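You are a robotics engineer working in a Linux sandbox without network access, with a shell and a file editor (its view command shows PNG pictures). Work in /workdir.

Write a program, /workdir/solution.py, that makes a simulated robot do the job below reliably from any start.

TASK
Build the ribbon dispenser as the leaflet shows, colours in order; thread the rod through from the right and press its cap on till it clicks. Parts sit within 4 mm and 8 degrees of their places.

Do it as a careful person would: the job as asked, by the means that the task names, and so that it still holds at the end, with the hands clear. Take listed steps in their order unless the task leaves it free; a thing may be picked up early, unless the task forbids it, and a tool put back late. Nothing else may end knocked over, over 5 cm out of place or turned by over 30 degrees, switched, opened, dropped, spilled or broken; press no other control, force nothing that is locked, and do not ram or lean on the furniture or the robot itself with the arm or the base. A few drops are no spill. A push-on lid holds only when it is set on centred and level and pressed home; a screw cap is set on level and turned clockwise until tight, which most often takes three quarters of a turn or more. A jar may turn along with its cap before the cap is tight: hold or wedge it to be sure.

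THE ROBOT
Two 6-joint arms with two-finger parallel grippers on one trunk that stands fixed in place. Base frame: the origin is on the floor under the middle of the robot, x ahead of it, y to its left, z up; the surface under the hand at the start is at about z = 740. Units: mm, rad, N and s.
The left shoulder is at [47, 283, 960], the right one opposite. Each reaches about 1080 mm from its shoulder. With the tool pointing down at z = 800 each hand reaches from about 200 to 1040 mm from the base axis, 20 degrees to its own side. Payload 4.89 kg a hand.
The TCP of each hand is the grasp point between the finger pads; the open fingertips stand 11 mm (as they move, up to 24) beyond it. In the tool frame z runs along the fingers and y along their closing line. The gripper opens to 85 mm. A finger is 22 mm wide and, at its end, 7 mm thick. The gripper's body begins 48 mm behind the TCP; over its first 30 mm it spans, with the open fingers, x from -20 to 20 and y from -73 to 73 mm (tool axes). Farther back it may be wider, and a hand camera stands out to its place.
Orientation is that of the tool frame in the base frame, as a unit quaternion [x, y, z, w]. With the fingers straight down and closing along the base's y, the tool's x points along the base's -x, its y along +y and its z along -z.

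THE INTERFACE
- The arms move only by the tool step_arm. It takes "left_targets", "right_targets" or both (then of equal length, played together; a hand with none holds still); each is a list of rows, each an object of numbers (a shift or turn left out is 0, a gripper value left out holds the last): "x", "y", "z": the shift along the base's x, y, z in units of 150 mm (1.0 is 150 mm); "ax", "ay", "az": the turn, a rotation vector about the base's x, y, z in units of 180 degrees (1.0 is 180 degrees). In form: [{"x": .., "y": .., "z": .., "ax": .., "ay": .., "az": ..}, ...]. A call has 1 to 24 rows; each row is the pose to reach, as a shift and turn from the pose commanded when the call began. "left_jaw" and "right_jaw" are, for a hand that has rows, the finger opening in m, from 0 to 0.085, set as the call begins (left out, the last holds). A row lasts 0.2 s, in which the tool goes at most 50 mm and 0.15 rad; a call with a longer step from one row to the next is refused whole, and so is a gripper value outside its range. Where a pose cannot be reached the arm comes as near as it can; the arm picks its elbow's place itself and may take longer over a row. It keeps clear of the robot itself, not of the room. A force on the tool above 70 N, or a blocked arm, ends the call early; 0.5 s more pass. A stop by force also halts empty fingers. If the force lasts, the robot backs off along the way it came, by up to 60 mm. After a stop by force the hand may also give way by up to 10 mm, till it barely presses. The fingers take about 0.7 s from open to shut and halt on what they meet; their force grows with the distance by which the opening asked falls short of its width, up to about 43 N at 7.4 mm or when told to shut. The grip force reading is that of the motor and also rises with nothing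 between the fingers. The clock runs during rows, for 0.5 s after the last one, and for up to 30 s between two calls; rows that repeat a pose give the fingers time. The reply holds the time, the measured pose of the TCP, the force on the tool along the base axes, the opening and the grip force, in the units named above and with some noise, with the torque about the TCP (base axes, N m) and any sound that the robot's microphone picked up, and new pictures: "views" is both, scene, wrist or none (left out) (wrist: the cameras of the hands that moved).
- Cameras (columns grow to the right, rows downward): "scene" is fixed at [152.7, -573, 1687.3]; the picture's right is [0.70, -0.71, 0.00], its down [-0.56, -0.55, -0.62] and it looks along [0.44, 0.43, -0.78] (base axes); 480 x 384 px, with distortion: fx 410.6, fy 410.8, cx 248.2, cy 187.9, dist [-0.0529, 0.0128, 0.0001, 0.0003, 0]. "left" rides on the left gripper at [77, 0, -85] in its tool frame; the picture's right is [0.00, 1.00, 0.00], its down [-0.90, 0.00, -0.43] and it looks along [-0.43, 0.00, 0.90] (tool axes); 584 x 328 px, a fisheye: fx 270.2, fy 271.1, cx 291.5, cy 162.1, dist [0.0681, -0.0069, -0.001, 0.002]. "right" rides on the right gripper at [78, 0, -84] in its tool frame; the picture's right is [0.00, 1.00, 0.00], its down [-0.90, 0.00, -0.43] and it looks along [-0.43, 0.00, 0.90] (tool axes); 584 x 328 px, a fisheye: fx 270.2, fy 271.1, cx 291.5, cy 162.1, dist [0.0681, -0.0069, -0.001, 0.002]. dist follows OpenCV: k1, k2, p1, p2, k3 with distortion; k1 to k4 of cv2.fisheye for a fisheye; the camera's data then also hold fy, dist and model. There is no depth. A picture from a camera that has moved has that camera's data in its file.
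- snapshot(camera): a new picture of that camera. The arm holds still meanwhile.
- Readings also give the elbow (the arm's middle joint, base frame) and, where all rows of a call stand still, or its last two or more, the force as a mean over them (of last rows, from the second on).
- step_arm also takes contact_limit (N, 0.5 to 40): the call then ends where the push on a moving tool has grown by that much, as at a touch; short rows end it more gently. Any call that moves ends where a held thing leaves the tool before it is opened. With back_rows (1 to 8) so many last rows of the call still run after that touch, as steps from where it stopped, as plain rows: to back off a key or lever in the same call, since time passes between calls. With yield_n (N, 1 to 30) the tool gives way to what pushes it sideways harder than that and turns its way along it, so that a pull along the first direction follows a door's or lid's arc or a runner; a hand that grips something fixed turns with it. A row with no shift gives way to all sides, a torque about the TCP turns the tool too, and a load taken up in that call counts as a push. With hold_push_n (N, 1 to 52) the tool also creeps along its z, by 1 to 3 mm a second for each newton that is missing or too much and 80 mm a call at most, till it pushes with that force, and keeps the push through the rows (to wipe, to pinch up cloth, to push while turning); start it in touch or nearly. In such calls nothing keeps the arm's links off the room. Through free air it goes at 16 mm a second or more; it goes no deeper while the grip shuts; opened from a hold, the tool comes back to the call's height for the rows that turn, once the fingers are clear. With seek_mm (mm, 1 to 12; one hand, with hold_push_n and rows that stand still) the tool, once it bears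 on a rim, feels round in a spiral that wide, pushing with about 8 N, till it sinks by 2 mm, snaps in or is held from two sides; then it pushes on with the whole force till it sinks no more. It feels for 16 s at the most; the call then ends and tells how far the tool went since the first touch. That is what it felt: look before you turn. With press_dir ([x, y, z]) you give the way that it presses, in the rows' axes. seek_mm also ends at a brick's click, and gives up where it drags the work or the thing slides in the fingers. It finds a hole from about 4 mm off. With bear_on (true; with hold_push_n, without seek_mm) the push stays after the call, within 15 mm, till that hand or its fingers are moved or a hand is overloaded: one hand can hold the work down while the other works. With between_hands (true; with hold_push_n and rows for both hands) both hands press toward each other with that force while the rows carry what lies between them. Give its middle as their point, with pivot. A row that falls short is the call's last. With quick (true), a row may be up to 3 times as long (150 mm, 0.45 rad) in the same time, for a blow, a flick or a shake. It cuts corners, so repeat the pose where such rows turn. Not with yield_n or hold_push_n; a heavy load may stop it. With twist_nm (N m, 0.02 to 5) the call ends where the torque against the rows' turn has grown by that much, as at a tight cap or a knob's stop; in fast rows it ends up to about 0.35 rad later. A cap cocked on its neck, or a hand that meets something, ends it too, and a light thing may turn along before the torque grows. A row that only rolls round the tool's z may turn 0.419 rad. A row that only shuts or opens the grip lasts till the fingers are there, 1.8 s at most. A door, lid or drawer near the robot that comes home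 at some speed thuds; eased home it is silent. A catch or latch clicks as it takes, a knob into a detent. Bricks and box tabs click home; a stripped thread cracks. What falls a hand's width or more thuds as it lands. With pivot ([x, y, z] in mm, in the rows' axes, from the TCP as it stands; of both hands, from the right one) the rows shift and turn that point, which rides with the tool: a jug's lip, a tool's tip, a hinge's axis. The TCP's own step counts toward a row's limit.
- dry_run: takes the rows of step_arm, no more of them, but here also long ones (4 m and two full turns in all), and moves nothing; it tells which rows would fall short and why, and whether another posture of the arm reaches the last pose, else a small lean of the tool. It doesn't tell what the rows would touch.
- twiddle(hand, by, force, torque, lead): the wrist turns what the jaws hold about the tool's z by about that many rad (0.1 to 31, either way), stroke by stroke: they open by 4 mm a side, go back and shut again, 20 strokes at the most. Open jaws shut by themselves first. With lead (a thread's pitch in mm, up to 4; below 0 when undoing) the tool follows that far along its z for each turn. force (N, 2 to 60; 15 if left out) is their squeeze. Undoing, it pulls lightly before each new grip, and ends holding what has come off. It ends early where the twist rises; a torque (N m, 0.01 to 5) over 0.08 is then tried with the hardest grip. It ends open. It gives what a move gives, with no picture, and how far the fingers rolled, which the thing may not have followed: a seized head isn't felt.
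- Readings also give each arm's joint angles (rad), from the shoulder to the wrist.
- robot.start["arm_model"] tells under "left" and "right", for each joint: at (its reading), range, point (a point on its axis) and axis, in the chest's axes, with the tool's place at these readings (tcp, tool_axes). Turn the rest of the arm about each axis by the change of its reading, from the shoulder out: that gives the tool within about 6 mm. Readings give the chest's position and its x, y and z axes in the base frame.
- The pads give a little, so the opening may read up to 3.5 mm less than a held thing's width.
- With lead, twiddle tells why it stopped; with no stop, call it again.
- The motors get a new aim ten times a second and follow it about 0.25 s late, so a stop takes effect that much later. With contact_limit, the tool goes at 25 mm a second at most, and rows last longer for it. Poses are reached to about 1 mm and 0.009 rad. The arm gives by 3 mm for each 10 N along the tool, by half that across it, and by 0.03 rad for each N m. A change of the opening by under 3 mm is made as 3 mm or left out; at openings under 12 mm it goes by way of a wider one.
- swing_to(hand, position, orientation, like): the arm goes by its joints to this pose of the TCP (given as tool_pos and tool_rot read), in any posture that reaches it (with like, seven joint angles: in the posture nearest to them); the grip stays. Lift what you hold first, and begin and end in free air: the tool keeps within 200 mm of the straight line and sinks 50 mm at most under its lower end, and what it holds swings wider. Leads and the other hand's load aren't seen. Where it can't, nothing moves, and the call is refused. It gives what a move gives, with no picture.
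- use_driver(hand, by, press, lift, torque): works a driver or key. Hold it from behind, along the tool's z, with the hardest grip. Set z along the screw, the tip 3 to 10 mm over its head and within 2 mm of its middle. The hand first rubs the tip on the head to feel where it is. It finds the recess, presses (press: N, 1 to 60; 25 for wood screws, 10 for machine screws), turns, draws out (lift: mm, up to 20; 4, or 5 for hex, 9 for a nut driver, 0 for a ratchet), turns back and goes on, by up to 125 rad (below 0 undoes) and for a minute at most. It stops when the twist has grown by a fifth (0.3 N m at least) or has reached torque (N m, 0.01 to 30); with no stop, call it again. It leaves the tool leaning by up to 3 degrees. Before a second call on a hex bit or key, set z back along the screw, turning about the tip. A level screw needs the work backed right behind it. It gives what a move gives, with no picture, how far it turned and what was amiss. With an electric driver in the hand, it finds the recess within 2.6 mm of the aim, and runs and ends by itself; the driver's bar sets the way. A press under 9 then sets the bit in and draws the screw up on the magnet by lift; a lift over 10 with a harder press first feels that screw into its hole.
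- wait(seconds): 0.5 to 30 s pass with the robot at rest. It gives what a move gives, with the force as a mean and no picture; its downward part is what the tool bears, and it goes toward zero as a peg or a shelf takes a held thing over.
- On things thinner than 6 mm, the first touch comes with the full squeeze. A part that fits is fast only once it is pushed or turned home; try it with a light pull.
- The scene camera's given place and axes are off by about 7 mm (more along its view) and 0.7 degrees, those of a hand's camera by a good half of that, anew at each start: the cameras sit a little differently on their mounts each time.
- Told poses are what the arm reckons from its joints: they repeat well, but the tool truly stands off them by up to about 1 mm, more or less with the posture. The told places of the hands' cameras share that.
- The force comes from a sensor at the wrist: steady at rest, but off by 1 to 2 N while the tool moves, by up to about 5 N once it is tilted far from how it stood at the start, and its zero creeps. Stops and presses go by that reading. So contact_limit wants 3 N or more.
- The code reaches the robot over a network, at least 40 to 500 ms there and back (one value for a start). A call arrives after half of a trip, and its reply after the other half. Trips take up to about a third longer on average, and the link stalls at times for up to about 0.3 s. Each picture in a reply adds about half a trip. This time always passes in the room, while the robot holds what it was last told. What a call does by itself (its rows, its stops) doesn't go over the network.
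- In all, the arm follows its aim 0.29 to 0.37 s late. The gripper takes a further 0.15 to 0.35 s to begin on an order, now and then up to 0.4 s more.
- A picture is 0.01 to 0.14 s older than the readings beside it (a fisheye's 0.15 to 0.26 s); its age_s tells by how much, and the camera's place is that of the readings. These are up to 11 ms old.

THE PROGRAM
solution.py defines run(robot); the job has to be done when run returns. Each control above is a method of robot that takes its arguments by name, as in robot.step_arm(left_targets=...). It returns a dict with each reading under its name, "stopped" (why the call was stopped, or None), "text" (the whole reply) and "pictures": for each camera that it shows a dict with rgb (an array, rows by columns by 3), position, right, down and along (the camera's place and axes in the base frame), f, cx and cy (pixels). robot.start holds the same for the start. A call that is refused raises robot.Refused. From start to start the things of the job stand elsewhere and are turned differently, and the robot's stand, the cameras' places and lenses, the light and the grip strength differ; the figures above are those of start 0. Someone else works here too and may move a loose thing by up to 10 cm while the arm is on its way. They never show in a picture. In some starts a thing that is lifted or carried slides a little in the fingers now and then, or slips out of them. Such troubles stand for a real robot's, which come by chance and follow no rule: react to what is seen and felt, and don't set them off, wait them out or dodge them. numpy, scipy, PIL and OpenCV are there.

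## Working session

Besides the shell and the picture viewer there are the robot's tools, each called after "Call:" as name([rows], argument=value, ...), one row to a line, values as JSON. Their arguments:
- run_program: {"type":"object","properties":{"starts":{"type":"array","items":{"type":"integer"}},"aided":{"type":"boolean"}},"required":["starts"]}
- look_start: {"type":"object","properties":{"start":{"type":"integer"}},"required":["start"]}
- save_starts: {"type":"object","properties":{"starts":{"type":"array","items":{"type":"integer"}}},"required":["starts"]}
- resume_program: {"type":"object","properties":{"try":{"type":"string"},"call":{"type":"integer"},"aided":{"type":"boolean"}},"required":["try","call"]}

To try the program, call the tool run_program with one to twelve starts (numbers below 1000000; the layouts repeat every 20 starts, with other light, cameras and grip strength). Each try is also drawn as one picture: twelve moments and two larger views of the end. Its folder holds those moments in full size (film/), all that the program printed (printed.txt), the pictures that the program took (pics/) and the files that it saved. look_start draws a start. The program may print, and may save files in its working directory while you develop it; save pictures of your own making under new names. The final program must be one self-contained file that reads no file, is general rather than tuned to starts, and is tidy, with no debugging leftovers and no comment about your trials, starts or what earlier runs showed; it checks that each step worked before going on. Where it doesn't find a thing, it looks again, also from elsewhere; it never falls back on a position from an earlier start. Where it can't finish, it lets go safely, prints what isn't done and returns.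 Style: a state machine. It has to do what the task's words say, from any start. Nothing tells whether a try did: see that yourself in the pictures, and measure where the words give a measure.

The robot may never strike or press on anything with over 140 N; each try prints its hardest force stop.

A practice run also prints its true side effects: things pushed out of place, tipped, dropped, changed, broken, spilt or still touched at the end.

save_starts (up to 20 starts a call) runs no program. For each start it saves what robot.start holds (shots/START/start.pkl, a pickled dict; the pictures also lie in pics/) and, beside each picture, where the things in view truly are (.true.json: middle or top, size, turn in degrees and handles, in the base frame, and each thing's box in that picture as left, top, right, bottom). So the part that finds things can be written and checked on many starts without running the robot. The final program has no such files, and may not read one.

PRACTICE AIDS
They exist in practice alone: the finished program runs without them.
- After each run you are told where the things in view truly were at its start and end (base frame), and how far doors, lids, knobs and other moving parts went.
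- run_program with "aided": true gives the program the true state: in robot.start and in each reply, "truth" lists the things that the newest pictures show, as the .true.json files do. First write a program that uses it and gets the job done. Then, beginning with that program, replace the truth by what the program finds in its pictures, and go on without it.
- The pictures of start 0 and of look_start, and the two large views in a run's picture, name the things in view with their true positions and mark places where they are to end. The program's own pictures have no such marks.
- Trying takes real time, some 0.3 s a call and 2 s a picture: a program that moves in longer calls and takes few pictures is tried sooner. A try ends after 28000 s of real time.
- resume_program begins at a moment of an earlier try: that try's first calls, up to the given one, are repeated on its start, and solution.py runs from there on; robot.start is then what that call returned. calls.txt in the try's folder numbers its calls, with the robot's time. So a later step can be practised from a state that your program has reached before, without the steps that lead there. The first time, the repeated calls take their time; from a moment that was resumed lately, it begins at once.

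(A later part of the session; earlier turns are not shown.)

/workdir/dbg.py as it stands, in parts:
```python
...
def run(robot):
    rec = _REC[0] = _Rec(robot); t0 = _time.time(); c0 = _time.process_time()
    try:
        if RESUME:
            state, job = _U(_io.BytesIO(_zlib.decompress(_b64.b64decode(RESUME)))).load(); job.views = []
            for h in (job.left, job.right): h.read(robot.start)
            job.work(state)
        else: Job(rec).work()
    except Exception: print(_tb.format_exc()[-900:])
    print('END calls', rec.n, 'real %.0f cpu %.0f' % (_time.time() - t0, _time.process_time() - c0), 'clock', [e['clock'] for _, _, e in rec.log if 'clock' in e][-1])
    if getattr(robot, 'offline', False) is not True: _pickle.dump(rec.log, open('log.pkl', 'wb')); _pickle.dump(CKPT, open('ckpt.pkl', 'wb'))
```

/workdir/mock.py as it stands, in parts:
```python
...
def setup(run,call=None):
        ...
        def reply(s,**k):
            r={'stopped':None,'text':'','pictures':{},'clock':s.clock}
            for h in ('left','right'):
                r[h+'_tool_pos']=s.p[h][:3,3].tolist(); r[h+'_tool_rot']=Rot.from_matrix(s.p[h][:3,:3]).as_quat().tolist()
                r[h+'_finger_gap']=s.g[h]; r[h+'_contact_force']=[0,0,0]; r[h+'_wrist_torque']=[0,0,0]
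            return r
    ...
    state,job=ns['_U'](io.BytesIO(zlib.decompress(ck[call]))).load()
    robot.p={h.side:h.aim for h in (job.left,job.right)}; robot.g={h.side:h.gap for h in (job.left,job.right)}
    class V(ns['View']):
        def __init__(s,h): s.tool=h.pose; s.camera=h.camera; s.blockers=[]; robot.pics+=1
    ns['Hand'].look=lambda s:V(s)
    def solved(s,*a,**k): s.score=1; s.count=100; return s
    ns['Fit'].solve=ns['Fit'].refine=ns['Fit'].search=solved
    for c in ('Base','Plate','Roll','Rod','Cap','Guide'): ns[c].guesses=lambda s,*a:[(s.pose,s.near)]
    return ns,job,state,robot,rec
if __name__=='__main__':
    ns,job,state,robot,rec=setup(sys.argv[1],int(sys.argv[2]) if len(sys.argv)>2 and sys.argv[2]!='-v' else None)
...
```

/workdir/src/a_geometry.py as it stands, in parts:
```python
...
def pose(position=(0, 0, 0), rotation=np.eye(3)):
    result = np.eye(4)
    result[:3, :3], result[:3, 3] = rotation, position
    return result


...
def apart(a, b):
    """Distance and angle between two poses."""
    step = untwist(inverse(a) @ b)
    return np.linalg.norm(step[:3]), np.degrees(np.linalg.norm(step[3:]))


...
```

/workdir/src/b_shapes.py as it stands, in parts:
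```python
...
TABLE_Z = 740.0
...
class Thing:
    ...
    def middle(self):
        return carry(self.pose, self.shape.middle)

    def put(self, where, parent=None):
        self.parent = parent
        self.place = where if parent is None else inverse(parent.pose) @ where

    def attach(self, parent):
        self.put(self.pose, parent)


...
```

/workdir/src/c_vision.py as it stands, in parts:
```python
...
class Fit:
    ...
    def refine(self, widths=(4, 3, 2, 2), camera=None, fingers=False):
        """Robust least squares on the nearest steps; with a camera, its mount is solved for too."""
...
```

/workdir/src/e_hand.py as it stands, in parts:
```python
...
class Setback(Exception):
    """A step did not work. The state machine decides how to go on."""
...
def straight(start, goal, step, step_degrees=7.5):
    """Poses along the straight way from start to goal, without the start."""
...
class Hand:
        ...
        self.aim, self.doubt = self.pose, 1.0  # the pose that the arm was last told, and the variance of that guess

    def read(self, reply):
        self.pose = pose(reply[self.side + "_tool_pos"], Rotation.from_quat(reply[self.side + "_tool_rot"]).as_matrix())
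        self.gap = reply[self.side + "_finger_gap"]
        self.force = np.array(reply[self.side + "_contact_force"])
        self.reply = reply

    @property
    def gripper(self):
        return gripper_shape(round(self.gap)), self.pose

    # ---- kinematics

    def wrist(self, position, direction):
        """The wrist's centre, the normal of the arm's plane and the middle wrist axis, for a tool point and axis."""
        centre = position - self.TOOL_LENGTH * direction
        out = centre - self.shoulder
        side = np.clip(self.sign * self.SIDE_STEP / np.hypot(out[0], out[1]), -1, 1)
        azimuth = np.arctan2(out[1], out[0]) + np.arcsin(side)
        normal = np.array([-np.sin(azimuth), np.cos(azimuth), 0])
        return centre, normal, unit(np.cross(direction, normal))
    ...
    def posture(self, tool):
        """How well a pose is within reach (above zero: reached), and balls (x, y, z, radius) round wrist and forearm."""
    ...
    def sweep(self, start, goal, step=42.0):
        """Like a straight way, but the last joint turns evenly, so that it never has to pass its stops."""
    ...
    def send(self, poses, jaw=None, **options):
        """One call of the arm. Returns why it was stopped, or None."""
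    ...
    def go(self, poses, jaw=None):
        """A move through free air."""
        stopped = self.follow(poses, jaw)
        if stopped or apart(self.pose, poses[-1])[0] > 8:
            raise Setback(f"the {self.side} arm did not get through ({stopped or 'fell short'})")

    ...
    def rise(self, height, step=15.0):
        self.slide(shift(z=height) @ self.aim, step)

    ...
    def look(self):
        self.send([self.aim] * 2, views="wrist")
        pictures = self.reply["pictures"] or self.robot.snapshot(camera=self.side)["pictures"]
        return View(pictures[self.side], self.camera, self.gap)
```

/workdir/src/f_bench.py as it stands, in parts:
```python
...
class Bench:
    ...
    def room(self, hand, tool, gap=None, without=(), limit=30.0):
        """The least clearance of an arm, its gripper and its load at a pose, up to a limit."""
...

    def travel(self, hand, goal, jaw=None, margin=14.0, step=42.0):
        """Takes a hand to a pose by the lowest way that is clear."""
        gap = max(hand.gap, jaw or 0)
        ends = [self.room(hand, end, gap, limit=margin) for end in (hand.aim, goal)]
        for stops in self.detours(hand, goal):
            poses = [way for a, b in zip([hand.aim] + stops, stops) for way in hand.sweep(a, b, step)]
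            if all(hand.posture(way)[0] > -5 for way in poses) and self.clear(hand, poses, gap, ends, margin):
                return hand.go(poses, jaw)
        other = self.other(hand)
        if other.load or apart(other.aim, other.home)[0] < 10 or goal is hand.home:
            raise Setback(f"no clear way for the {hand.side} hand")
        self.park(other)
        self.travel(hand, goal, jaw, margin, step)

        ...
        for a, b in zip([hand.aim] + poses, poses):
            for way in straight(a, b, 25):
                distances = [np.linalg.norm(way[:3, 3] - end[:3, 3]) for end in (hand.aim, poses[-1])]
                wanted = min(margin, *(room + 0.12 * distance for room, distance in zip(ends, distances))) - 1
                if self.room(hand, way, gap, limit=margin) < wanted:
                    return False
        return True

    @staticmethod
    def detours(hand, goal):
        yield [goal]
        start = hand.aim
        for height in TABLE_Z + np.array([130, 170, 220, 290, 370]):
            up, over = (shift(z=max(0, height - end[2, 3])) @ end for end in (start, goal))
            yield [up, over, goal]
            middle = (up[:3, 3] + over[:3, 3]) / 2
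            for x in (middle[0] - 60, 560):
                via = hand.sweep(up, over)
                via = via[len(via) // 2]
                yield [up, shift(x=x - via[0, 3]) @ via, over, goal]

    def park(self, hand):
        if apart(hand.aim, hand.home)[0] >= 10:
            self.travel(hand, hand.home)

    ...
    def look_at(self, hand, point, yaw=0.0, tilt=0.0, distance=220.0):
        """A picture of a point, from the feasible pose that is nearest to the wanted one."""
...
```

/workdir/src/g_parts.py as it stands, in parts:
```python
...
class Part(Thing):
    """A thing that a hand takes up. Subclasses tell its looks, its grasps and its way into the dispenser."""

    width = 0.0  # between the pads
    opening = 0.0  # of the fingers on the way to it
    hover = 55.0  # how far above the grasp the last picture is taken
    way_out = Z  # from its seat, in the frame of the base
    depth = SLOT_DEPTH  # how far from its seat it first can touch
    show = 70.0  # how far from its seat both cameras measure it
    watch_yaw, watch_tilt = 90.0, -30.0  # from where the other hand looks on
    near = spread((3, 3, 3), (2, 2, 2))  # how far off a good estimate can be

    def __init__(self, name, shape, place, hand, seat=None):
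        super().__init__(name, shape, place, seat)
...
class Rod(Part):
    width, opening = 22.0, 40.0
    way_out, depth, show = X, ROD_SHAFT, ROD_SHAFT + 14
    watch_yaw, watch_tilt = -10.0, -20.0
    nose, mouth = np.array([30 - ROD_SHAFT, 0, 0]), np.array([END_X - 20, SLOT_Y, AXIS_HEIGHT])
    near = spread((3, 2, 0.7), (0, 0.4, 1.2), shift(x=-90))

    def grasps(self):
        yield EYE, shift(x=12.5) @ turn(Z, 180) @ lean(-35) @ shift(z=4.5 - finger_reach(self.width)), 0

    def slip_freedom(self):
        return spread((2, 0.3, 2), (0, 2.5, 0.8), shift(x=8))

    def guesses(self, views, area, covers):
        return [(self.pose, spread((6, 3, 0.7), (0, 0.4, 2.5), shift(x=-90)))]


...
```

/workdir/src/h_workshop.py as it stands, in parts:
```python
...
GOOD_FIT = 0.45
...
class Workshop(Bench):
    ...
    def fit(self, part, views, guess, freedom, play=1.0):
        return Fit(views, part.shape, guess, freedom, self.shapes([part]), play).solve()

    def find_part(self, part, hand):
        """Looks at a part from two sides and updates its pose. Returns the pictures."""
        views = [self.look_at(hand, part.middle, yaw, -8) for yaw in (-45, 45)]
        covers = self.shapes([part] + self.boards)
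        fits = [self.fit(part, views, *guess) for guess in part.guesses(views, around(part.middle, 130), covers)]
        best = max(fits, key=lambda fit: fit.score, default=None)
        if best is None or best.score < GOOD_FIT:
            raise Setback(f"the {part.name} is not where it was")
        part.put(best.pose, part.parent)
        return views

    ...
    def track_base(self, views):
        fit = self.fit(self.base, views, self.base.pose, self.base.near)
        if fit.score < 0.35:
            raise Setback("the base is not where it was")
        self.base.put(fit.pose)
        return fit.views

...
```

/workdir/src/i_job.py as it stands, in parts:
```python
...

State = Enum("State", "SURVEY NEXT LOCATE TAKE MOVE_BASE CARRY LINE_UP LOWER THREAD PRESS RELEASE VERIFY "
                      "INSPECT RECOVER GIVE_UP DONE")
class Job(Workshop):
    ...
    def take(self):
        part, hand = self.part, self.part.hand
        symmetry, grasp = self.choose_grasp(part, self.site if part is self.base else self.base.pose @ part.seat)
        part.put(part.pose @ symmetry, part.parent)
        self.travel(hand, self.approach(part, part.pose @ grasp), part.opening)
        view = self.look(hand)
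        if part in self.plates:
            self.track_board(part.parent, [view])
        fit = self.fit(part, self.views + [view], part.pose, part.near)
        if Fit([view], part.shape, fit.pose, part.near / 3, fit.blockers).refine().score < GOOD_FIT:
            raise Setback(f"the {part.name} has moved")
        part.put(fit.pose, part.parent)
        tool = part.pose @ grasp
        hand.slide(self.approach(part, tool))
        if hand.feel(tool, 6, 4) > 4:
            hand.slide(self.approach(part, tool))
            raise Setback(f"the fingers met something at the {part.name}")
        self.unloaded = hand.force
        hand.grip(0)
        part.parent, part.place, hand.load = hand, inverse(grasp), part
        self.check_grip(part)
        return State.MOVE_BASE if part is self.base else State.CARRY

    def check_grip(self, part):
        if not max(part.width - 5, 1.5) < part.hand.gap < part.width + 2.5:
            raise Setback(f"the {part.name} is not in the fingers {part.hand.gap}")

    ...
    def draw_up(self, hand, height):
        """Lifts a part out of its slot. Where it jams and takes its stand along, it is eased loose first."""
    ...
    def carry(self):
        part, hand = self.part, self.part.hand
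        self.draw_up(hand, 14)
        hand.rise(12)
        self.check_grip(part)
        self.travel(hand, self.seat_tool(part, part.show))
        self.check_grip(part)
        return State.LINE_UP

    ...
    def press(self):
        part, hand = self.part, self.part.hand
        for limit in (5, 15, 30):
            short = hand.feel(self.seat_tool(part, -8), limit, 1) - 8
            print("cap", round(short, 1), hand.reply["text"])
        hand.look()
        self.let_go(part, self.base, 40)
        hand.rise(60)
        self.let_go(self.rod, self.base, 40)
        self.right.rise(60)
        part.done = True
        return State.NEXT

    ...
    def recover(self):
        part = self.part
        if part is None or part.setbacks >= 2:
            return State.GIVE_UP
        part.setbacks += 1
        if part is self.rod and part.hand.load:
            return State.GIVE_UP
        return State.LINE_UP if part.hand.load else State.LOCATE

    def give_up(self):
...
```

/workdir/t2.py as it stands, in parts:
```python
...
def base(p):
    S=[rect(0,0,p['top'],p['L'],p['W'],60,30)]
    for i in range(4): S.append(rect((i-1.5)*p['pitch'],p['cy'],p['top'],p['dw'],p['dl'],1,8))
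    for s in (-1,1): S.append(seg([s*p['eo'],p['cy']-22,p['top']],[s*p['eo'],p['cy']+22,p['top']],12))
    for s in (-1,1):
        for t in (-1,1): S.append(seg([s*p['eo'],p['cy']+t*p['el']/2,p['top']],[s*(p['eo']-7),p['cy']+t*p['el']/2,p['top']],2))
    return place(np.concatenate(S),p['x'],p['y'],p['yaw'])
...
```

View /workdir/v/a.png

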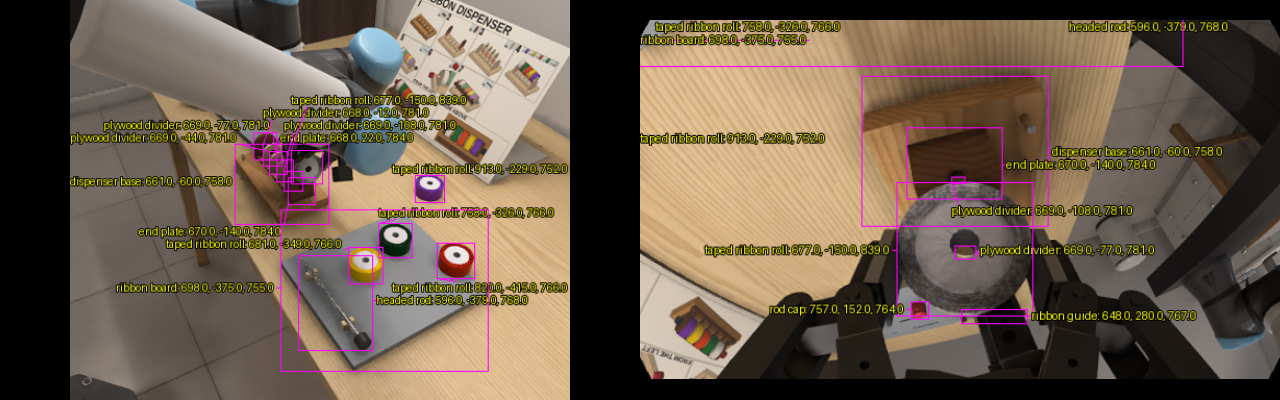

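```bash
cd /workdir && python - <<'E'
def sub(f,a,b,n=1):
    s=open(f).read(); assert s.count(a)>=1,(f,a); s=s.replace(a,b) if n==0 else s.replace(a,b,n); open(f,'w').write(s)
f='src/f_bench.py'
s=open(f).read()
a=s.index('    def travel('); b=s.index('    @staticmethod')
s=s[:a]+'''    def route(self, hand, goal, gap, margin):
        """The lowest way to a pose that keeps a margin, except near ends that are themselves tighter."""
        ends = [(end[:3, 3], self.room(hand, end, gap, limit=margin)) for end in (hand.aim, goal)]
        if ends[1][1] < 2:
            return None

        def clear(tool):
            wanted = min(room + 0.2 * np.linalg.norm(tool[:3, 3] - end) for end, room in ends)
            return self.room(hand, tool, gap, limit=margin) >= min(margin, wanted) - 1

        for stops in self.detours(hand, goal):
            poses = [way for a, b in zip([hand.aim] + stops, stops) for way in hand.sweep(a, b)]
            if all(hand.posture(way)[0] > -5 for way in poses) \\
                    and all(clear(way) for a, b in zip([hand.aim] + poses, poses) for way in straight(a, b, 22)):
                return poses
        return None

    def travel(self, hand, goal, jaw=None):
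        """Takes a hand to a pose. The other hand makes way if it has to and can."""
        gap, other = max(hand.gap, jaw or 0), self.other(hand)
        can_yield = not other.load and not other.parked and goal is not hand.home
        if can_yield and self.room(hand, goal, gap, self.things, 25) < 20:
            self.park(other)
        poses = self.route(hand, goal, gap, 14)
        if poses is None and can_yield and not other.parked:
            self.park(other)
            poses = self.route(hand, goal, gap, 14)
        poses = poses or self.route(hand, goal, gap, 7)
        if poses is None:
            raise Setback(f"no clear way for the {hand.side} hand")
        hand.go(poses, jaw)

'''+s[b:]
s=s.replace("        if apart(hand.aim, hand.home)[0] >= 10:","        if not hand.parked:")
s=s.replace('''        for height in TABLE_Z + np.array([130, 170, 220, 290, 370]):
''','''        for height in TABLE_Z + np.array([100, 130, 170, 220, 290, 370]):
''')
open(f,'w').write(s)
sub('src/e_hand.py','''    # ---- kinematics
''','''    @property
    def parked(self):
        return apart(self.aim, self.home)[0] < 10

    # ---- kinematics
''')
sub('src/e_hand.py','''        self.reply = reply
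''','''        self.reply = reply
''')
f='src/i_job.py'
sub(f,'''        self.draw_up(hand, 14)
        hand.rise(12)
        self.check_grip(part)
        self.travel''','''        self.travel''')
sub(f,'''        return State.MOVE_BASE if part is self.base else State.CARRY
''','''        return State.MOVE_BASE if part is self.base else State.LIFT

    def lift(self):
        part, hand = self.part, self.part.hand
        self.draw_up(hand, 14)
        hand.rise(12)
        self.check_grip(part)
        return State.CARRY
''')
sub(f,'MOVE_BASE CARRY','MOVE_BASE LIFT CARRY')
sub(f,'''        if part is self.rod and part.hand.load:
            return State.GIVE_UP
        return State.LINE_UP if part.hand.load else State.LOCATE
''','''        hand = part.hand
        if hand.load and not max(part.width - 5, 1.5) < hand.gap < part.width + 2.5 or "left the" in str(self.trouble):
            hand.look()
            hand.send([hand.aim] * 10)
            part.attach(None)
            hand.load = None
            for yaw in (-45, 45):
                self.look_at(hand, np.r_[part.middle[:2], 750], yaw, -8, 280)
            return State.GIVE_UP
        if part is self.rod and hand.load:
            return State.GIVE_UP
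        return State.CARRY if hand.load else State.LOCATE
''')
sub(f,'''            print("cap", round(short, 1), hand.reply["text"])
''','''            print("cap", round(short, 1), hand.force, self.right.reply.get("heard"), hand.reply.get("heard"))
''')
sub('src/g_parts.py','''    hover = 55.0''','''    good_fit = 0.45  # the least score of its edges in pictures
    hover = 55.0''')
sub('src/g_parts.py','''    width, opening = 22.0, 40.0
''','''    width, opening, good_fit = 22.0, 40.0, 0.3
''')
sub('src/h_workshop.py','best.score < GOOD_FIT','best.score < part.good_fit')
sub('src/h_workshop.py','''        if fit.score < 0.35:
            raise Setback(f"the {part.name} is not seen''','''        if fit.score < part.good_fit - 0.1:
            raise Setback(f"the {part.name} is not seen''')
sub(f,'refine().score < GOOD_FIT','refine().score < part.good_fit')
sub('dbg.py',"    if getattr(robot, 'offline', False) is not True: _pickle","    if getattr(robot, 'offline', False) is not True: print('=' * 4000); _pickle")
s=open('mock.py').read()
s=s.replace("    return ns,job,state,robot,rec\n","""    if call==min(ck): true_poses(ns,job,log[0][2]['truth'])
    return ns,job,state,robot,rec
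def true_poses(ns,job,T):
    g=type('G',(),ns)
    def slope(c,tilt):
        b=min(job.boards,key=lambda b:np.linalg.norm(b.middle-c)); l=ns['carry'](ns['inverse'](b.pose),c)
        out=np.array([np.sign(l[0]),0,0]) if abs(l[0])-115>abs(l[1])-130 else np.array([0,np.sign(l[1]),0])
        return ns['turn'](np.cross([0,0,1],b.pose[:3,:3]@out),tilt)
    S,F=ns['shift'],ns['turn']
    for r,t in zip(job.rolls,[t for t in T if 'roll' in t['name']]): r.put(S(*t['centre'])@slope(np.array(t['centre']),t['tilt']))
    for t in T:
        c=np.array(t['centre'])
        if t['name']=='rod cap': job.cap.put(S(*c))
        if t['name']=='dispenser base': job.base.put(ns['flat'](c[0],c[1],740,t['yaw']))
        if t['name']=='ribbon guide':
            R=F([0,0,1],t['yaw'])
            if t['tilt']>45: R=R@F([1,0,0],90)
            else:
                b=job.boards[0]; k=np.sign((b.middle-c)@R[:3,0]); R=R@F([0,1,0],-k*t['tilt'])
            job.guide.put(S(*c)@R@S(z=-13))
""")
open('mock.py','w').write(s)
E
cat > mk.sh <<'E'
for r in "$@"; do python mock.py $r -v 2>&1 | grep -v '^ *f\|drawn\|lowered\|^rod\|^cap' | grep -B1 ': \|calls\|Error' | grep -v '^--\|^$'; done
E
python build.py; bash mk.sh 010_start8 010_start0 010_start3
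```

```text
1614 lines
010_start8 calls 231 pics 85 clock 593 cpu 17
010_start0 calls 228 pics 85 clock 576 cpu 14
010_start3 calls 245 pics 88 clock 643 cpu 15
```

Call:
run_program(starts=[1,2,3,4,5,6,7,8,9,10], aided=true)

```text
start 1: the program ran to its end; ended at 195 s after 75 calls; force stops 0; side effects: dispenser end1 is still touched; picture: runs/012_start1/film.png
truly, at the start (base frame, mm): dispenser base middle [705.0, -74.0, 758.0], turned -176.0 degrees; end plate middle [760.0, 321.0, 776.0], turned -109.0 degrees; end plate middle [740.0, 264.0, 776.0], turned -109.0 degrees; plywood divider middle [836.0, 295.0, 773.0], turned -109.0 degrees; plywood divider middle [818.0, 244.0, 773.0], turned -109.0 degrees; plywood divider middle [800.0, 193.0, 773.0], turned -109.0 degrees; plywood divider middle [782.0, 142.0, 773.0], turned -109.0 degrees; taped ribbon roll middle [704.0, -483.0, 752.0], turned -168.0 degrees; taped ribbon roll middle [662.0, -251.0, 766.0], turned -89.0 degrees; taped ribbon roll middle [835.0, -429.0, 752.0], turned 127.0 degrees; taped ribbon roll middle [664.0, -341.0, 766.0], turned -89.0 degrees; taped ribbon roll middle [831.0, -192.0, 760.0], turned 140.0 degrees; headed rod middle [576.0, -300.0, 768.0], turned -92.0 degrees; ribbon guide middle [589.0, 211.0, 767.0], turned -73.0 degrees; rod cap middle [713.0, 188.0, 764.0], turned -110.0 degrees; ribbon board middle [678.0, -296.0, 755.0], turned -89.0 degrees
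truly, at the end (base frame, mm): dispenser base middle [643.0, -45.0, 758.0], turned -90.0 degrees; end plate middle [760.0, 321.0, 776.0], turned -109.0 degrees; end plate middle [649.0, -128.0, 854.0], turned -90.0 degrees; plywood divider middle [836.0, 295.0, 773.0], turned -109.0 degrees; plywood divider middle [818.0, 244.0, 773.0], turned -109.0 degrees; plywood divider middle [800.0, 193.0, 773.0], turned -109.0 degrees; plywood divider middle [782.0, 142.0, 773.0], turned -109.0 degrees; taped ribbon roll middle [704.0, -483.0, 752.0], turned -168.0 degrees; taped ribbon roll middle [662.0, -251.0, 766.0], turned -89.0 degrees; taped ribbon roll middle [835.0, -429.0, 752.0], turned 127.0 degrees; taped ribbon roll middle [664.0, -341.0, 766.0], turned -89.0 degrees; taped ribbon roll middle [831.0, -192.0, 760.0], turned 140.0 degrees; headed rod middle [576.0, -300.0, 768.0], turned -92.0 degrees; ribbon guide middle [589.0, 211.0, 767.0], turned -73.0 degrees; rod cap middle [713.0, 188.0, 764.0], turned -110.0 degrees; ribbon board middle [678.0, -296.0, 755.0], turned -89.0 degrees
====================================================================================================================================================================================================================================================================================================================================================================================================================================================================================================================================================================================================================================================================================================================================================================================================================================================================================================================================================================================================================================================================================================================================================================================================================================================================================================================================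===============================================================================================================================================================================================================================================================================================================================================================================================================================================================================================================================================================================================================================================================================================================================================================================================================================================================================================================================================================================================================================================================================================================================================================================================================================================================

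start 2: the program ran to its end; ended at 255 s after 101 calls; force stops 0; side effects: dispenser end0 is still touched; picture: runs/012_start2/film.png
truly, at the start (base frame, mm): dispenser base middle [797.0, 42.0, 758.0], turned -39.0 degrees; end plate middle [734.0, 401.0, 776.0], turned -81.0 degrees; end plate middle [743.0, 340.0, 776.0], turned -81.0 degrees; plywood divider middle [813.0, 413.0, 773.0], turned -81.0 degrees; plywood divider middle [821.0, 359.0, 773.0], turned -81.0 degrees; plywood divider middle [829.0, 306.0, 773.0], turned -81.0 degrees; plywood divider middle [838.0, 253.0, 773.0], turned -81.0 degrees; taped ribbon roll middle [829.0, -386.0, 762.0], turned 143.0 degrees; taped ribbon roll middle [736.0, -216.0, 766.0], turned -89.0 degrees; taped ribbon roll middle [915.0, -358.0, 752.0], turned 11.0 degrees; taped ribbon roll middle [738.0, -306.0, 766.0], turned -89.0 degrees; taped ribbon roll middle [610.0, 77.0, 752.0], turned 127.0 degrees; headed rod middle [650.0, -264.0, 768.0], turned -92.0 degrees; ribbon guide middle [551.0, 270.0, 753.0], turned 83.0 degrees; rod cap middle [762.0, 301.0, 764.0], turned 90.0 degrees; ribbon board middle [752.0, -260.0, 755.0], turned -89.0 degrees
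truly, at the end (base frame, mm): dispenser base middle [746.0, 51.0, 758.0], turned -90.0 degrees; end plate middle [754.0, 132.0, 854.0], turned -91.0 degrees; end plate middle [754.0, -31.0, 784.0], turned -90.0 degrees; plywood divider middle [813.0, 413.0, 773.0], turned -81.0 degrees; plywood divider middle [821.0, 359.0, 773.0], turned -81.0 degrees; plywood divider middle [829.0, 306.0, 773.0], turned -81.0 degrees; plywood divider middle [838.0, 253.0, 773.0], turned -81.0 degrees; taped ribbon roll middle [829.0, -386.0, 762.0], turned 143.0 degrees; taped ribbon roll middle [736.0, -216.0, 766.0], turned -89.0 degrees; taped ribbon roll middle [915.0, -358.0, 752.0], turned 11.0 degrees; taped ribbon roll middle [738.0, -306.0, 766.0], turned -89.0 degrees; taped ribbon roll middle [610.0, 77.0, 752.0], turned 127.0 degrees; headed rod middle [650.0, -264.0, 768.0], turned -92.0 degrees; ribbon guide middle [551.0, 270.0, 753.0], turned 83.0 degrees; rod cap middle [762.0, 301.0, 764.0], turned 90.0 degrees; divider board middle [741.0, 320.0, 747.0], turned -81.0 degrees
==================================================================================================================================================================================================================================================================================================================================================================================================================================================================================================================================================================================================================================================================================================================================================================================================================================================================================================================================================================================================================================================================================================================================================================================================================================================================================================================================================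=================================================================================================================================================================================================================================================================================================================================================================================================================================================================================================================================================================================================================================================================================================================================================================================================================================================================================================================================================================================================================================================================================================================================================================================================================================================

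start 3: the program ran to its end; ended at 653 s after 285 calls; force stops 0; side effects: none; picture: runs/012_start3/film.png
truly, at the start (base frame, mm): dispenser base middle [754.0, -77.0, 758.0], turned 70.0 degrees; end plate middle [774.0, 282.0, 776.0], turned -82.0 degrees; end plate middle [782.0, 222.0, 776.0], turned -82.0 degrees; plywood divider middle [854.0, 293.0, 773.0], turned -82.0 degrees; plywood divider middle [861.0, 239.0, 773.0], turned -82.0 degrees; plywood divider middle [868.0, 186.0, 773.0], turned -82.0 degrees; plywood divider middle [875.0, 132.0, 773.0], turned -82.0 degrees; taped ribbon roll middle [683.0, -500.0, 763.0], turned 89.0 degrees; taped ribbon roll middle [758.0, -326.0, 766.0], turned -2.0 degrees; taped ribbon roll middle [820.0, -415.0, 766.0], turned 160.0 degrees; taped ribbon roll middle [684.0, -420.0, 766.0], turned -89.0 degrees; taped ribbon roll middle [913.0, -229.0, 752.0], turned 142.0 degrees; headed rod middle [596.0, -379.0, 768.0], turned -89.0 degrees; ribbon guide middle [648.0, 280.0, 767.0], turned -50.0 degrees; rod cap middle [757.0, 152.0, 764.0], turned 17.0 degrees; ribbon board middle [698.0, -375.0, 755.0], turned -89.0 degrees
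truly, at the end (base frame, mm): dispenser base middle [659.0, -86.0, 758.0], turned -90.0 degrees; end plate middle [667.0, -4.0, 784.0], turned -90.0 degrees; end plate middle [668.0, -168.0, 784.0], turned -90.0 degrees; plywood divider middle [667.0, -134.0, 781.0], turned -90.0 degrees; taped ribbon roll middle [668.0, -22.0, 790.0], turned -180.0 degrees; taped ribbon roll middle [668.0, -54.0, 790.0], turned 0.0 degrees; taped ribbon roll middle [668.0, -86.0, 790.0], turned 1.0 degrees; taped ribbon roll middle [668.0, -118.0, 790.0], turned 0.0 degrees; taped ribbon roll middle [913.0, -229.0, 752.0], turned 142.0 degrees; headed rod middle [596.0, -379.0, 768.0], turned -92.0 degrees; ribbon guide middle [647.0, 280.0, 767.0], turned -50.0 degrees; rod cap middle [757.0, 152.0, 764.0], turned 17.0 degrees; dispenser leaflet middle [1118.0, -58.0, 873.0], turned -87.0 degrees; ribbon board middle [698.0, -375.0, 755.0], turned -89.0 degrees; divider board middle [780.0, 201.0, 747.0], turned -82.0 degrees
=======================================================================================================================================================================================================================================================================================================================================================================================================================================================================================================================================================================================================================================================================================================================================================================================================================================================================================================================================================================================================================================================================================================================================================================================================================================================================================================================================================================================================================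============================================================================================================================================================================================================================================================================================================================================================================================================================================================================================================================================================================================================================================================================================================================================================================================================================================================================================================================================================================================================================================================================================================================================================================

start 4: the program ran to its end; ended at 91 s after 29 calls; force stops 0; side effects: none; picture: runs/012_start4/film.png
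truly, at the start (base frame, mm): dispenser base middle [694.0, -156.0, 758.0], turned -86.0 degrees; end plate middle [740.0, 256.0, 776.0], turned -94.0 degrees; end plate middle [736.0, 196.0, 776.0], turned -94.0 degrees; plywood divider middle [820.0, 251.0, 773.0], turned -94.0 degrees; plywood divider middle [817.0, 197.0, 773.0], turned -94.0 degrees; plywood divider middle [813.0, 143.0, 773.0], turned -94.0 degrees; plywood divider middle [809.0, 89.0, 773.0], turned -94.0 degrees; taped ribbon roll middle [863.0, -449.0, 766.0], turned 134.0 degrees; taped ribbon roll middle [733.0, -355.0, 766.0], turned -92.0 degrees; taped ribbon roll middle [903.0, -325.0, 760.0], turned -130.0 degrees; taped ribbon roll middle [697.0, -460.0, 766.0], turned -176.0 degrees; taped ribbon roll middle [857.0, -43.0, 752.0], turned 80.0 degrees; headed rod middle [644.0, -399.0, 768.0], turned -93.0 degrees; ribbon guide middle [589.0, 199.0, 765.0], turned 56.0 degrees; rod cap middle [766.0, 138.0, 764.0], turned -159.0 degrees; ribbon board middle [746.0, -400.0, 755.0], turned -92.0 degrees
truly, at the end (base frame, mm): dispenser base middle [694.0, -156.0, 758.0], turned -86.0 degrees; end plate middle [740.0, 256.0, 776.0], turned -94.0 degrees; end plate middle [736.0, 196.0, 776.0], turned -94.0 degrees; plywood divider middle [820.0, 251.0, 773.0], turned -94.0 degrees; plywood divider middle [817.0, 197.0, 773.0], turned -94.0 degrees; plywood divider middle [813.0, 143.0, 773.0], turned -94.0 degrees; plywood divider middle [809.0, 89.0, 773.0], turned -94.0 degrees; taped ribbon roll middle [863.0, -449.0, 766.0], turned 134.0 degrees; taped ribbon roll middle [733.0, -355.0, 766.0], turned -92.0 degrees; taped ribbon roll middle [903.0, -325.0, 760.0], turned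 -130.0 degrees; taped ribbon roll middle [697.0, -460.0, 766.0], turned -176.0 degrees; taped ribbon roll middle [857.0, -43.0, 752.0], turned 80.0 degrees; headed rod middle [644.0, -399.0, 768.0], turned -93.0 degrees; ribbon guide middle [589.0, 199.0, 765.0], turned 56.0 degrees; rod cap middle [766.0, 138.0, 764.0], turned -159.0 degrees; ribbon board middle [746.0, -400.0, 755.0], turned -92.0 degrees
====================================================================================================================================================================================================================================================================================================================================================================================================================================================================================================================================================================================================================================================================================================================================================================================================================================================================================================================================================================================================================================================================================================================================================================================================================================================================================================================================================================================================================================================================================================================================================================================================================================================================================================================================================================================================================================================================================================================================================================================================================================================================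===============================================================================================================================================================================================================================================================================================================================================================================================================================================================================================================================

start 5: the program ran to its end; ended at 258 s after 96 calls; force stops 0; side effects: dispenser end0 is still touched; picture: runs/012_start5/film.png
truly, at the start (base frame, mm): dispenser base middle [648.0, -56.0, 758.0], turned 86.0 degrees; end plate middle [587.0, 299.0, 776.0], turned -90.0 degrees; end plate middle [587.0, 238.0, 776.0], turned -90.0 degrees; plywood divider middle [667.0, 299.0, 773.0], turned -90.0 degrees; plywood divider middle [667.0, 245.0, 773.0], turned -90.0 degrees; plywood divider middle [667.0, 191.0, 773.0], turned -90.0 degrees; plywood divider middle [667.0, 137.0, 773.0], turned -90.0 degrees; taped ribbon roll middle [628.0, -537.0, 752.0], turned -85.0 degrees; taped ribbon roll middle [532.0, -295.0, 766.0], turned -88.0 degrees; taped ribbon roll middle [388.0, -384.0, 752.0], turned -21.0 degrees; taped ribbon roll middle [535.0, -385.0, 766.0], turned -88.0 degrees; taped ribbon roll middle [500.0, -138.0, 752.0], turned 85.0 degrees; headed rod middle [447.0, -345.0, 768.0], turned -92.0 degrees; ribbon guide middle [422.0, 38.0, 753.0], turned 93.0 degrees; rod cap middle [613.0, 210.0, 764.0], turned -175.0 degrees; ribbon board middle [549.0, -340.0, 755.0], turned -88.0 degrees
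truly, at the end (base frame, mm): dispenser base middle [605.0, -2.0, 764.0], turned -90.0 degrees; end plate middle [612.0, 79.0, 860.0], turned -91.0 degrees; end plate middle [613.0, -86.0, 785.0], turned -90.0 degrees; plywood divider middle [667.0, 299.0, 773.0], turned -90.0 degrees; plywood divider middle [667.0, 245.0, 773.0], turned -90.0 degrees; plywood divider middle [667.0, 191.0, 773.0], turned -90.0 degrees; plywood divider middle [667.0, 137.0, 773.0], turned -90.0 degrees; taped ribbon roll middle [628.0, -537.0, 752.0], turned -85.0 degrees; taped ribbon roll middle [532.0, -295.0, 766.0], turned -88.0 degrees; taped ribbon roll middle [388.0, -384.0, 752.0], turned -21.0 degrees; taped ribbon roll middle [535.0, -385.0, 766.0], turned -88.0 degrees; taped ribbon roll middle [500.0, -138.0, 752.0], turned 85.0 degrees; headed rod middle [447.0, -345.0, 768.0], turned -92.0 degrees; ribbon guide middle [422.0, 38.0, 753.0], turned 93.0 degrees; rod cap middle [613.0, 210.0, 764.0], turned -175.0 degrees; divider board middle [582.0, 218.0, 747.0], turned -90.0 degrees
================================================================================================================================================================================================================================================================================================================================================================================================================================================================================================================================================================================================================================================================================================================================================================================================================================================================================================================================================================================================================================================================================================================================================================================================================================================================================================================================================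===================================================================================================================================================================================================================================================================================================================================================================================================================================================================================================================================================================================================================================================================================================================================================================================================================================================================================================================================================================================================================================================================================================================================================================================================================================================

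start 6: the program ran to its end; ended at 742 s after 316 calls; force stops 0; side effects: dispenser rod is still touched; picture: runs/012_start6/film.png
truly, at the start (base frame, mm): dispenser base middle [563.0, 50.0, 758.0], turned 150.0 degrees; end plate middle [633.0, 469.0, 776.0], turned -98.0 degrees; end plate middle [624.0, 408.0, 776.0], turned -98.0 degrees; plywood divider middle [712.0, 458.0, 773.0], turned -98.0 degrees; plywood divider middle [704.0, 404.0, 773.0], turned -98.0 degrees; plywood divider middle [697.0, 351.0, 773.0], turned -98.0 degrees; plywood divider middle [690.0, 297.0, 773.0], turned -98.0 degrees; taped ribbon roll middle [661.0, -375.0, 752.0], turned -132.0 degrees; taped ribbon roll middle [580.0, -150.0, 766.0], turned -94.0 degrees; taped ribbon roll middle [745.0, -267.0, 759.0], turned 147.0 degrees; taped ribbon roll middle [574.0, -240.0, 766.0], turned -94.0 degrees; taped ribbon roll middle [738.0, 5.0, 752.0], turned 103.0 degrees; headed rod middle [490.0, -190.0, 768.0], turned -97.0 degrees; ribbon guide middle [419.0, 276.0, 753.0], turned -102.0 degrees; rod cap middle [569.0, 371.0, 764.0], turned 93.0 degrees; ribbon board middle [592.0, -196.0, 755.0], turned -94.0 degrees
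truly, at the end (base frame, mm): dispenser base middle [603.0, 57.0, 758.0], turned -90.0 degrees; end plate middle [611.0, 139.0, 784.0], turned -90.0 degrees; end plate middle [611.0, -24.0, 784.0], turned -90.0 degrees; taped ribbon roll middle [610.0, 120.0, 790.0], turned 0.0 degrees; taped ribbon roll middle [612.0, 89.0, 790.0], turned 0.0 degrees; taped ribbon roll middle [612.0, 56.0, 790.0], turned -180.0 degrees; taped ribbon roll middle [612.0, 24.0, 790.0], turned 0.0 degrees; taped ribbon roll middle [612.0, -7.0, 790.0], turned -179.0 degrees; headed rod middle [612.0, 55.0, 790.0], turned 11.0 degrees; ribbon guide middle [419.0, 276.0, 753.0], turned -102.0 degrees; rod cap middle [569.0, 371.0, 764.0], turned 93.0 degrees; divider board middle [617.0, 389.0, 747.0], turned -98.0 degrees; ribbon board middle [592.0, -196.0, 755.0], turned -94.0 degrees; dispenser leaflet middle [948.0, 32.0, 873.0], turned -88.0 degrees
======================================================================================================================================================================================================================================================================================================================================================================================================================================================================================================================================================================================================================================================================================================================================================================================================================================================================================================================================================================================================================================================================================================================================================================================================================================================================================================================================================================================================================================================================================================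=============================================================================================================================================================================================================================================================================================================================================================================================================================================================================================================================================================================================================================================================================================================================================================================================================================================================================================================================================================================================================================================================================================

start 7: the program ran to its end; ended at 761 s after 321 calls; force stops 0; side effects: dispenser rod is still touched; picture: runs/012_start7/film.png
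truly, at the start (base frame, mm): dispenser base middle [664.0, -80.0, 758.0], turned 47.0 degrees; end plate middle [739.0, 289.0, 776.0], turned -92.0 degrees; end plate middle [737.0, 228.0, 776.0], turned -92.0 degrees; plywood divider middle [819.0, 286.0, 773.0], turned -92.0 degrees; plywood divider middle [817.0, 232.0, 773.0], turned -92.0 degrees; plywood divider middle [815.0, 178.0, 773.0], turned -92.0 degrees; plywood divider middle [813.0, 124.0, 773.0], turned -92.0 degrees; taped ribbon roll middle [809.0, -488.0, 752.0], turned -38.0 degrees; taped ribbon roll middle [673.0, -318.0, 766.0], turned -114.0 degrees; taped ribbon roll middle [500.0, -310.0, 752.0], turned -16.0 degrees; taped ribbon roll middle [635.0, -419.0, 766.0], turned -96.0 degrees; taped ribbon roll middle [865.0, -158.0, 752.0], turned 66.0 degrees; headed rod middle [553.0, -366.0, 768.0], turned -100.0 degrees; ribbon guide middle [614.0, 245.0, 767.0], turned -121.0 degrees; rod cap middle [742.0, 163.0, 764.0], turned -82.0 degrees; ribbon board middle [654.0, -376.0, 755.0], turned -96.0 degrees
truly, at the end (base frame, mm): dispenser base middle [653.0, -85.0, 758.0], turned -90.0 degrees; end plate middle [661.0, -3.0, 784.0], turned -90.0 degrees; end plate middle [661.0, -166.0, 784.0], turned -90.0 degrees; taped ribbon roll middle [661.0, -21.0, 790.0], turned -180.0 degrees; taped ribbon roll middle [661.0, -53.0, 790.0], turned 0.0 degrees; taped ribbon roll middle [660.0, -85.0, 790.0], turned 0.0 degrees; taped ribbon roll middle [661.0, -117.0, 790.0], turned 0.0 degrees; taped ribbon roll middle [661.0, -148.0, 790.0], turned 0.0 degrees; headed rod middle [660.0, -86.0, 790.0], turned 170.0 degrees; ribbon guide middle [614.0, 245.0, 767.0], turned -121.0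 degrees; rod cap middle [742.0, 163.0, 764.0], turned -82.0 degrees; divider board middle [731.0, 208.0, 747.0], turned -92.0 degrees; ribbon board middle [654.0, -376.0, 755.0], turned -96.0 degrees; dispenser leaflet middle [1066.0, -55.0, 873.0], turned -98.0 degrees
================================================================================================================================================================================================================================================================================================================================================================================================================================================================================================================================================================================================================================================================================================================================================================================================================================================================================================================================================================================================================================================================================================================================================================================================================================================================================================================================================================================================================================================================================================================================================================================================================================================================================================================================================================================================================================================================================================================================================================================================================================================================================================================================================================================================================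===================================================================================================================================================================================================================================================================================================================================================================================

start 8: the program ran to its end; ended at 794 s after 312 calls; force stops 0; side effects: dispenser rod is still touched; picture: runs/012_start8/film.png
truly, at the start (base frame, mm): dispenser base middle [622.0, 7.0, 758.0], turned -90.0 degrees; end plate middle [594.0, 418.0, 776.0], turned -85.0 degrees; end plate middle [599.0, 358.0, 776.0], turned -85.0 degrees; plywood divider middle [673.0, 426.0, 773.0], turned -85.0 degrees; plywood divider middle [678.0, 372.0, 773.0], turned -85.0 degrees; plywood divider middle [683.0, 318.0, 773.0], turned -85.0 degrees; plywood divider middle [688.0, 265.0, 773.0], turned -85.0 degrees; taped ribbon roll middle [584.0, -399.0, 759.0], turned 84.0 degrees; taped ribbon roll middle [599.0, -200.0, 766.0], turned 49.0 degrees; taped ribbon roll middle [472.0, -36.0, 752.0], turned 8.0 degrees; taped ribbon roll middle [589.0, -301.0, 766.0], turned -102.0 degrees; taped ribbon roll middle [412.0, -219.0, 752.0], turned -80.0 degrees; headed rod middle [513.0, -241.0, 768.0], turned -106.0 degrees; ribbon guide middle [486.0, 147.0, 761.0], turned -99.0 degrees; rod cap middle [583.0, 314.0, 764.0], turned -10.0 degrees; ribbon board middle [613.0, -260.0, 755.0], turned -102.0 degrees
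truly, at the end (base frame, mm): dispenser base middle [622.0, 7.0, 758.0], turned -90.0 degrees; end plate middle [629.0, 89.0, 784.0], turned -90.0 degrees; end plate middle [629.0, -73.0, 785.0], turned -90.0 degrees; taped ribbon roll middle [630.0, 71.0, 790.0], turned 179.0 degrees; taped ribbon roll middle [629.0, 39.0, 790.0], turned 180.0 degrees; taped ribbon roll middle [630.0, 8.0, 790.0], turned 0.0 degrees; taped ribbon roll middle [629.0, -26.0, 790.0], turned 0.0 degrees; taped ribbon roll middle [629.0, -55.0, 791.0], turned -178.0 degrees; headed rod middle [629.0, 6.0, 791.0], turned 52.0 degrees; ribbon guide middle [486.0, 147.0, 761.0], turned -99.0 degrees; rod cap middle [583.0, 305.0, 764.0], turned -9.0 degrees; divider board middle [596.0, 337.0, 747.0], turned -85.0 degrees; ribbon board middle [613.0, -260.0, 755.0], turned -102.0 degrees; dispenser leaflet middle [932.0, 24.0, 873.0], turned -103.0 degrees
=======================================================================================================================================================================================================================================================================================================================================================================================================================================================================================================================================================================================================================================================================================================================================================================================================================================================================================================================================================================================================================================================================================================================================================================================================================================================================================================================================================================================================================================================================================================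============================================================================================================================================================================================================================================================================================================================================================================================================================================================================================================================================================================================================================================================================================================================================================================================================================================================================================================================================================================================================================================================================================

start 9: the program ran to its end; ended at 178 s after 74 calls; force stops 0; side effects: dispenser end1 is still touched; picture: runs/012_start9/film.png
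truly, at the start (base frame, mm): dispenser base middle [712.0, 95.0, 758.0], turned -157.0 degrees; end plate middle [751.0, 459.0, 776.0], turned -94.0 degrees; end plate middle [747.0, 398.0, 776.0], turned -94.0 degrees; plywood divider middle [831.0, 453.0, 773.0], turned -94.0 degrees; plywood divider middle [827.0, 400.0, 773.0], turned -94.0 degrees; plywood divider middle [824.0, 346.0, 773.0], turned -94.0 degrees; plywood divider middle [821.0, 292.0, 773.0], turned -94.0 degrees; taped ribbon roll middle [714.0, -378.0, 752.0], turned -139.0 degrees; taped ribbon roll middle [708.0, -147.0, 766.0], turned -90.0 degrees; taped ribbon roll middle [811.0, -232.0, 766.0], turned -42.0 degrees; taped ribbon roll middle [690.0, -239.0, 766.0], turned -62.0 degrees; taped ribbon roll middle [849.0, -376.0, 752.0], turned 148.0 degrees; headed rod middle [621.0, -195.0, 768.0], turned -92.0 degrees; ribbon guide middle [563.0, 283.0, 753.0], turned 94.0 degrees; rod cap middle [715.0, 360.0, 764.0], turned 47.0 degrees; ribbon board middle [723.0, -192.0, 755.0], turned -90.0 degrees
truly, at the end (base frame, mm): dispenser base middle [693.0, 93.0, 758.0], turned -90.0 degrees; end plate middle [751.0, 459.0, 776.0], turned -94.0 degrees; end plate middle [700.0, 9.0, 854.0], turned -90.0 degrees; plywood divider middle [831.0, 453.0, 773.0], turned -94.0 degrees; plywood divider middle [827.0, 400.0, 773.0], turned -94.0 degrees; plywood divider middle [824.0, 346.0, 773.0], turned -94.0 degrees; plywood divider middle [821.0, 292.0, 773.0], turned -94.0 degrees; taped ribbon roll middle [714.0, -378.0, 752.0], turned -139.0 degrees; taped ribbon roll middle [708.0, -147.0, 766.0], turned -90.0 degrees; taped ribbon roll middle [811.0, -232.0, 766.0], turned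 -42.0 degrees; taped ribbon roll middle [690.0, -239.0, 766.0], turned -62.0 degrees; taped ribbon roll middle [849.0, -376.0, 752.0], turned 148.0 degrees; headed rod middle [621.0, -195.0, 768.0], turned -92.0 degrees; ribbon guide middle [563.0, 283.0, 753.0], turned 94.0 degrees; rod cap middle [714.0, 355.0, 764.0], turned 46.0 degrees; ribbon board middle [723.0, -192.0, 755.0], turned -90.0 degrees
======================================================================================================================================================================================================================================================================================================================================================================================================================================================================================================================================================================================================================================================================================================================================================================================================================================================================================================================================================================================================================================================================================================================================================================================================================================================================================================================================================================================================================================================================================================================================================================================================================================================================================================================================================================================================================================================================================================================================================================================================================================================================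=============================================================================================================================================================================================================================================================================================================================================================================================================================================================================================================================

start 10: the program ran to its end; ended at 198 s after 74 calls; force stops 0; side effects: dispenser end1 is still touched; picture: runs/012_start10/film.png
truly, at the start (base frame, mm): dispenser base middle [764.0, -17.0, 758.0], turned -141.0 degrees; end plate middle [842.0, 336.0, 776.0], turned -101.0 degrees; end plate middle [831.0, 276.0, 776.0], turned -101.0 degrees; plywood divider middle [921.0, 321.0, 773.0], turned -101.0 degrees; plywood divider middle [911.0, 268.0, 773.0], turned -101.0 degrees; plywood divider middle [901.0, 215.0, 773.0], turned -101.0 degrees; plywood divider middle [891.0, 162.0, 773.0], turned -101.0 degrees; taped ribbon roll middle [852.0, -492.0, 752.0], turned -70.0 degrees; taped ribbon roll middle [748.0, -255.0, 766.0], turned 89.0 degrees; taped ribbon roll middle [881.0, -361.0, 766.0], turned 111.0 degrees; taped ribbon roll middle [758.0, -368.0, 766.0], turned -158.0 degrees; taped ribbon roll middle [890.0, -228.0, 766.0], turned 175.0 degrees; headed rod middle [676.0, -323.0, 768.0], turned -86.0 degrees; ribbon guide middle [963.0, 162.0, 753.0], turned -111.0 degrees; rod cap middle [770.0, 238.0, 764.0], turned 106.0 degrees; ribbon board middle [778.0, -315.0, 755.0], turned -87.0 degrees
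truly, at the end (base frame, mm): dispenser base middle [680.0, -9.0, 758.0], turned -90.0 degrees; end plate middle [842.0, 336.0, 776.0], turned -101.0 degrees; end plate middle [688.0, -93.0, 854.0], turned -92.0 degrees; plywood divider middle [921.0, 321.0, 773.0], turned -101.0 degrees; plywood divider middle [911.0, 268.0, 773.0], turned -101.0 degrees; plywood divider middle [901.0, 215.0, 773.0], turned -101.0 degrees; plywood divider middle [891.0, 162.0, 773.0], turned -101.0 degrees; taped ribbon roll middle [852.0, -492.0, 752.0], turned -70.0 degrees; taped ribbon roll middle [748.0, -255.0, 766.0], turned 89.0 degrees; taped ribbon roll middle [881.0, -361.0, 766.0], turned 111.0 degrees; taped ribbon roll middle [758.0, -368.0, 766.0], turned -158.0 degrees; taped ribbon roll middle [890.0, -228.0, 766.0], turned 175.0 degrees; headed rod middle [676.0, -323.0, 768.0], turned -86.0 degrees; ribbon guide middle [963.0, 162.0, 753.0], turned -111.0 degrees; rod cap middle [770.0, 238.0, 764.0], turned 106.0 degrees; ribbon board middle [778.0, -315.0, 755.0], turned -87.0 degrees
=======================================================================================================================================================================================================================================================================================================================================================================================================================================================================================================================================================================================================================================================================================================================================================================================================================================================================================================================================================================================================================================================================================================================================================================================================================================================================================================================================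============================================================================================================================================================================================================================================================================================================================================================================================================================================================================================================================================================================================================================================================================================================================================================================================================================================================================================================================================================================================================================================================================================================================================================================================================================================================
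```

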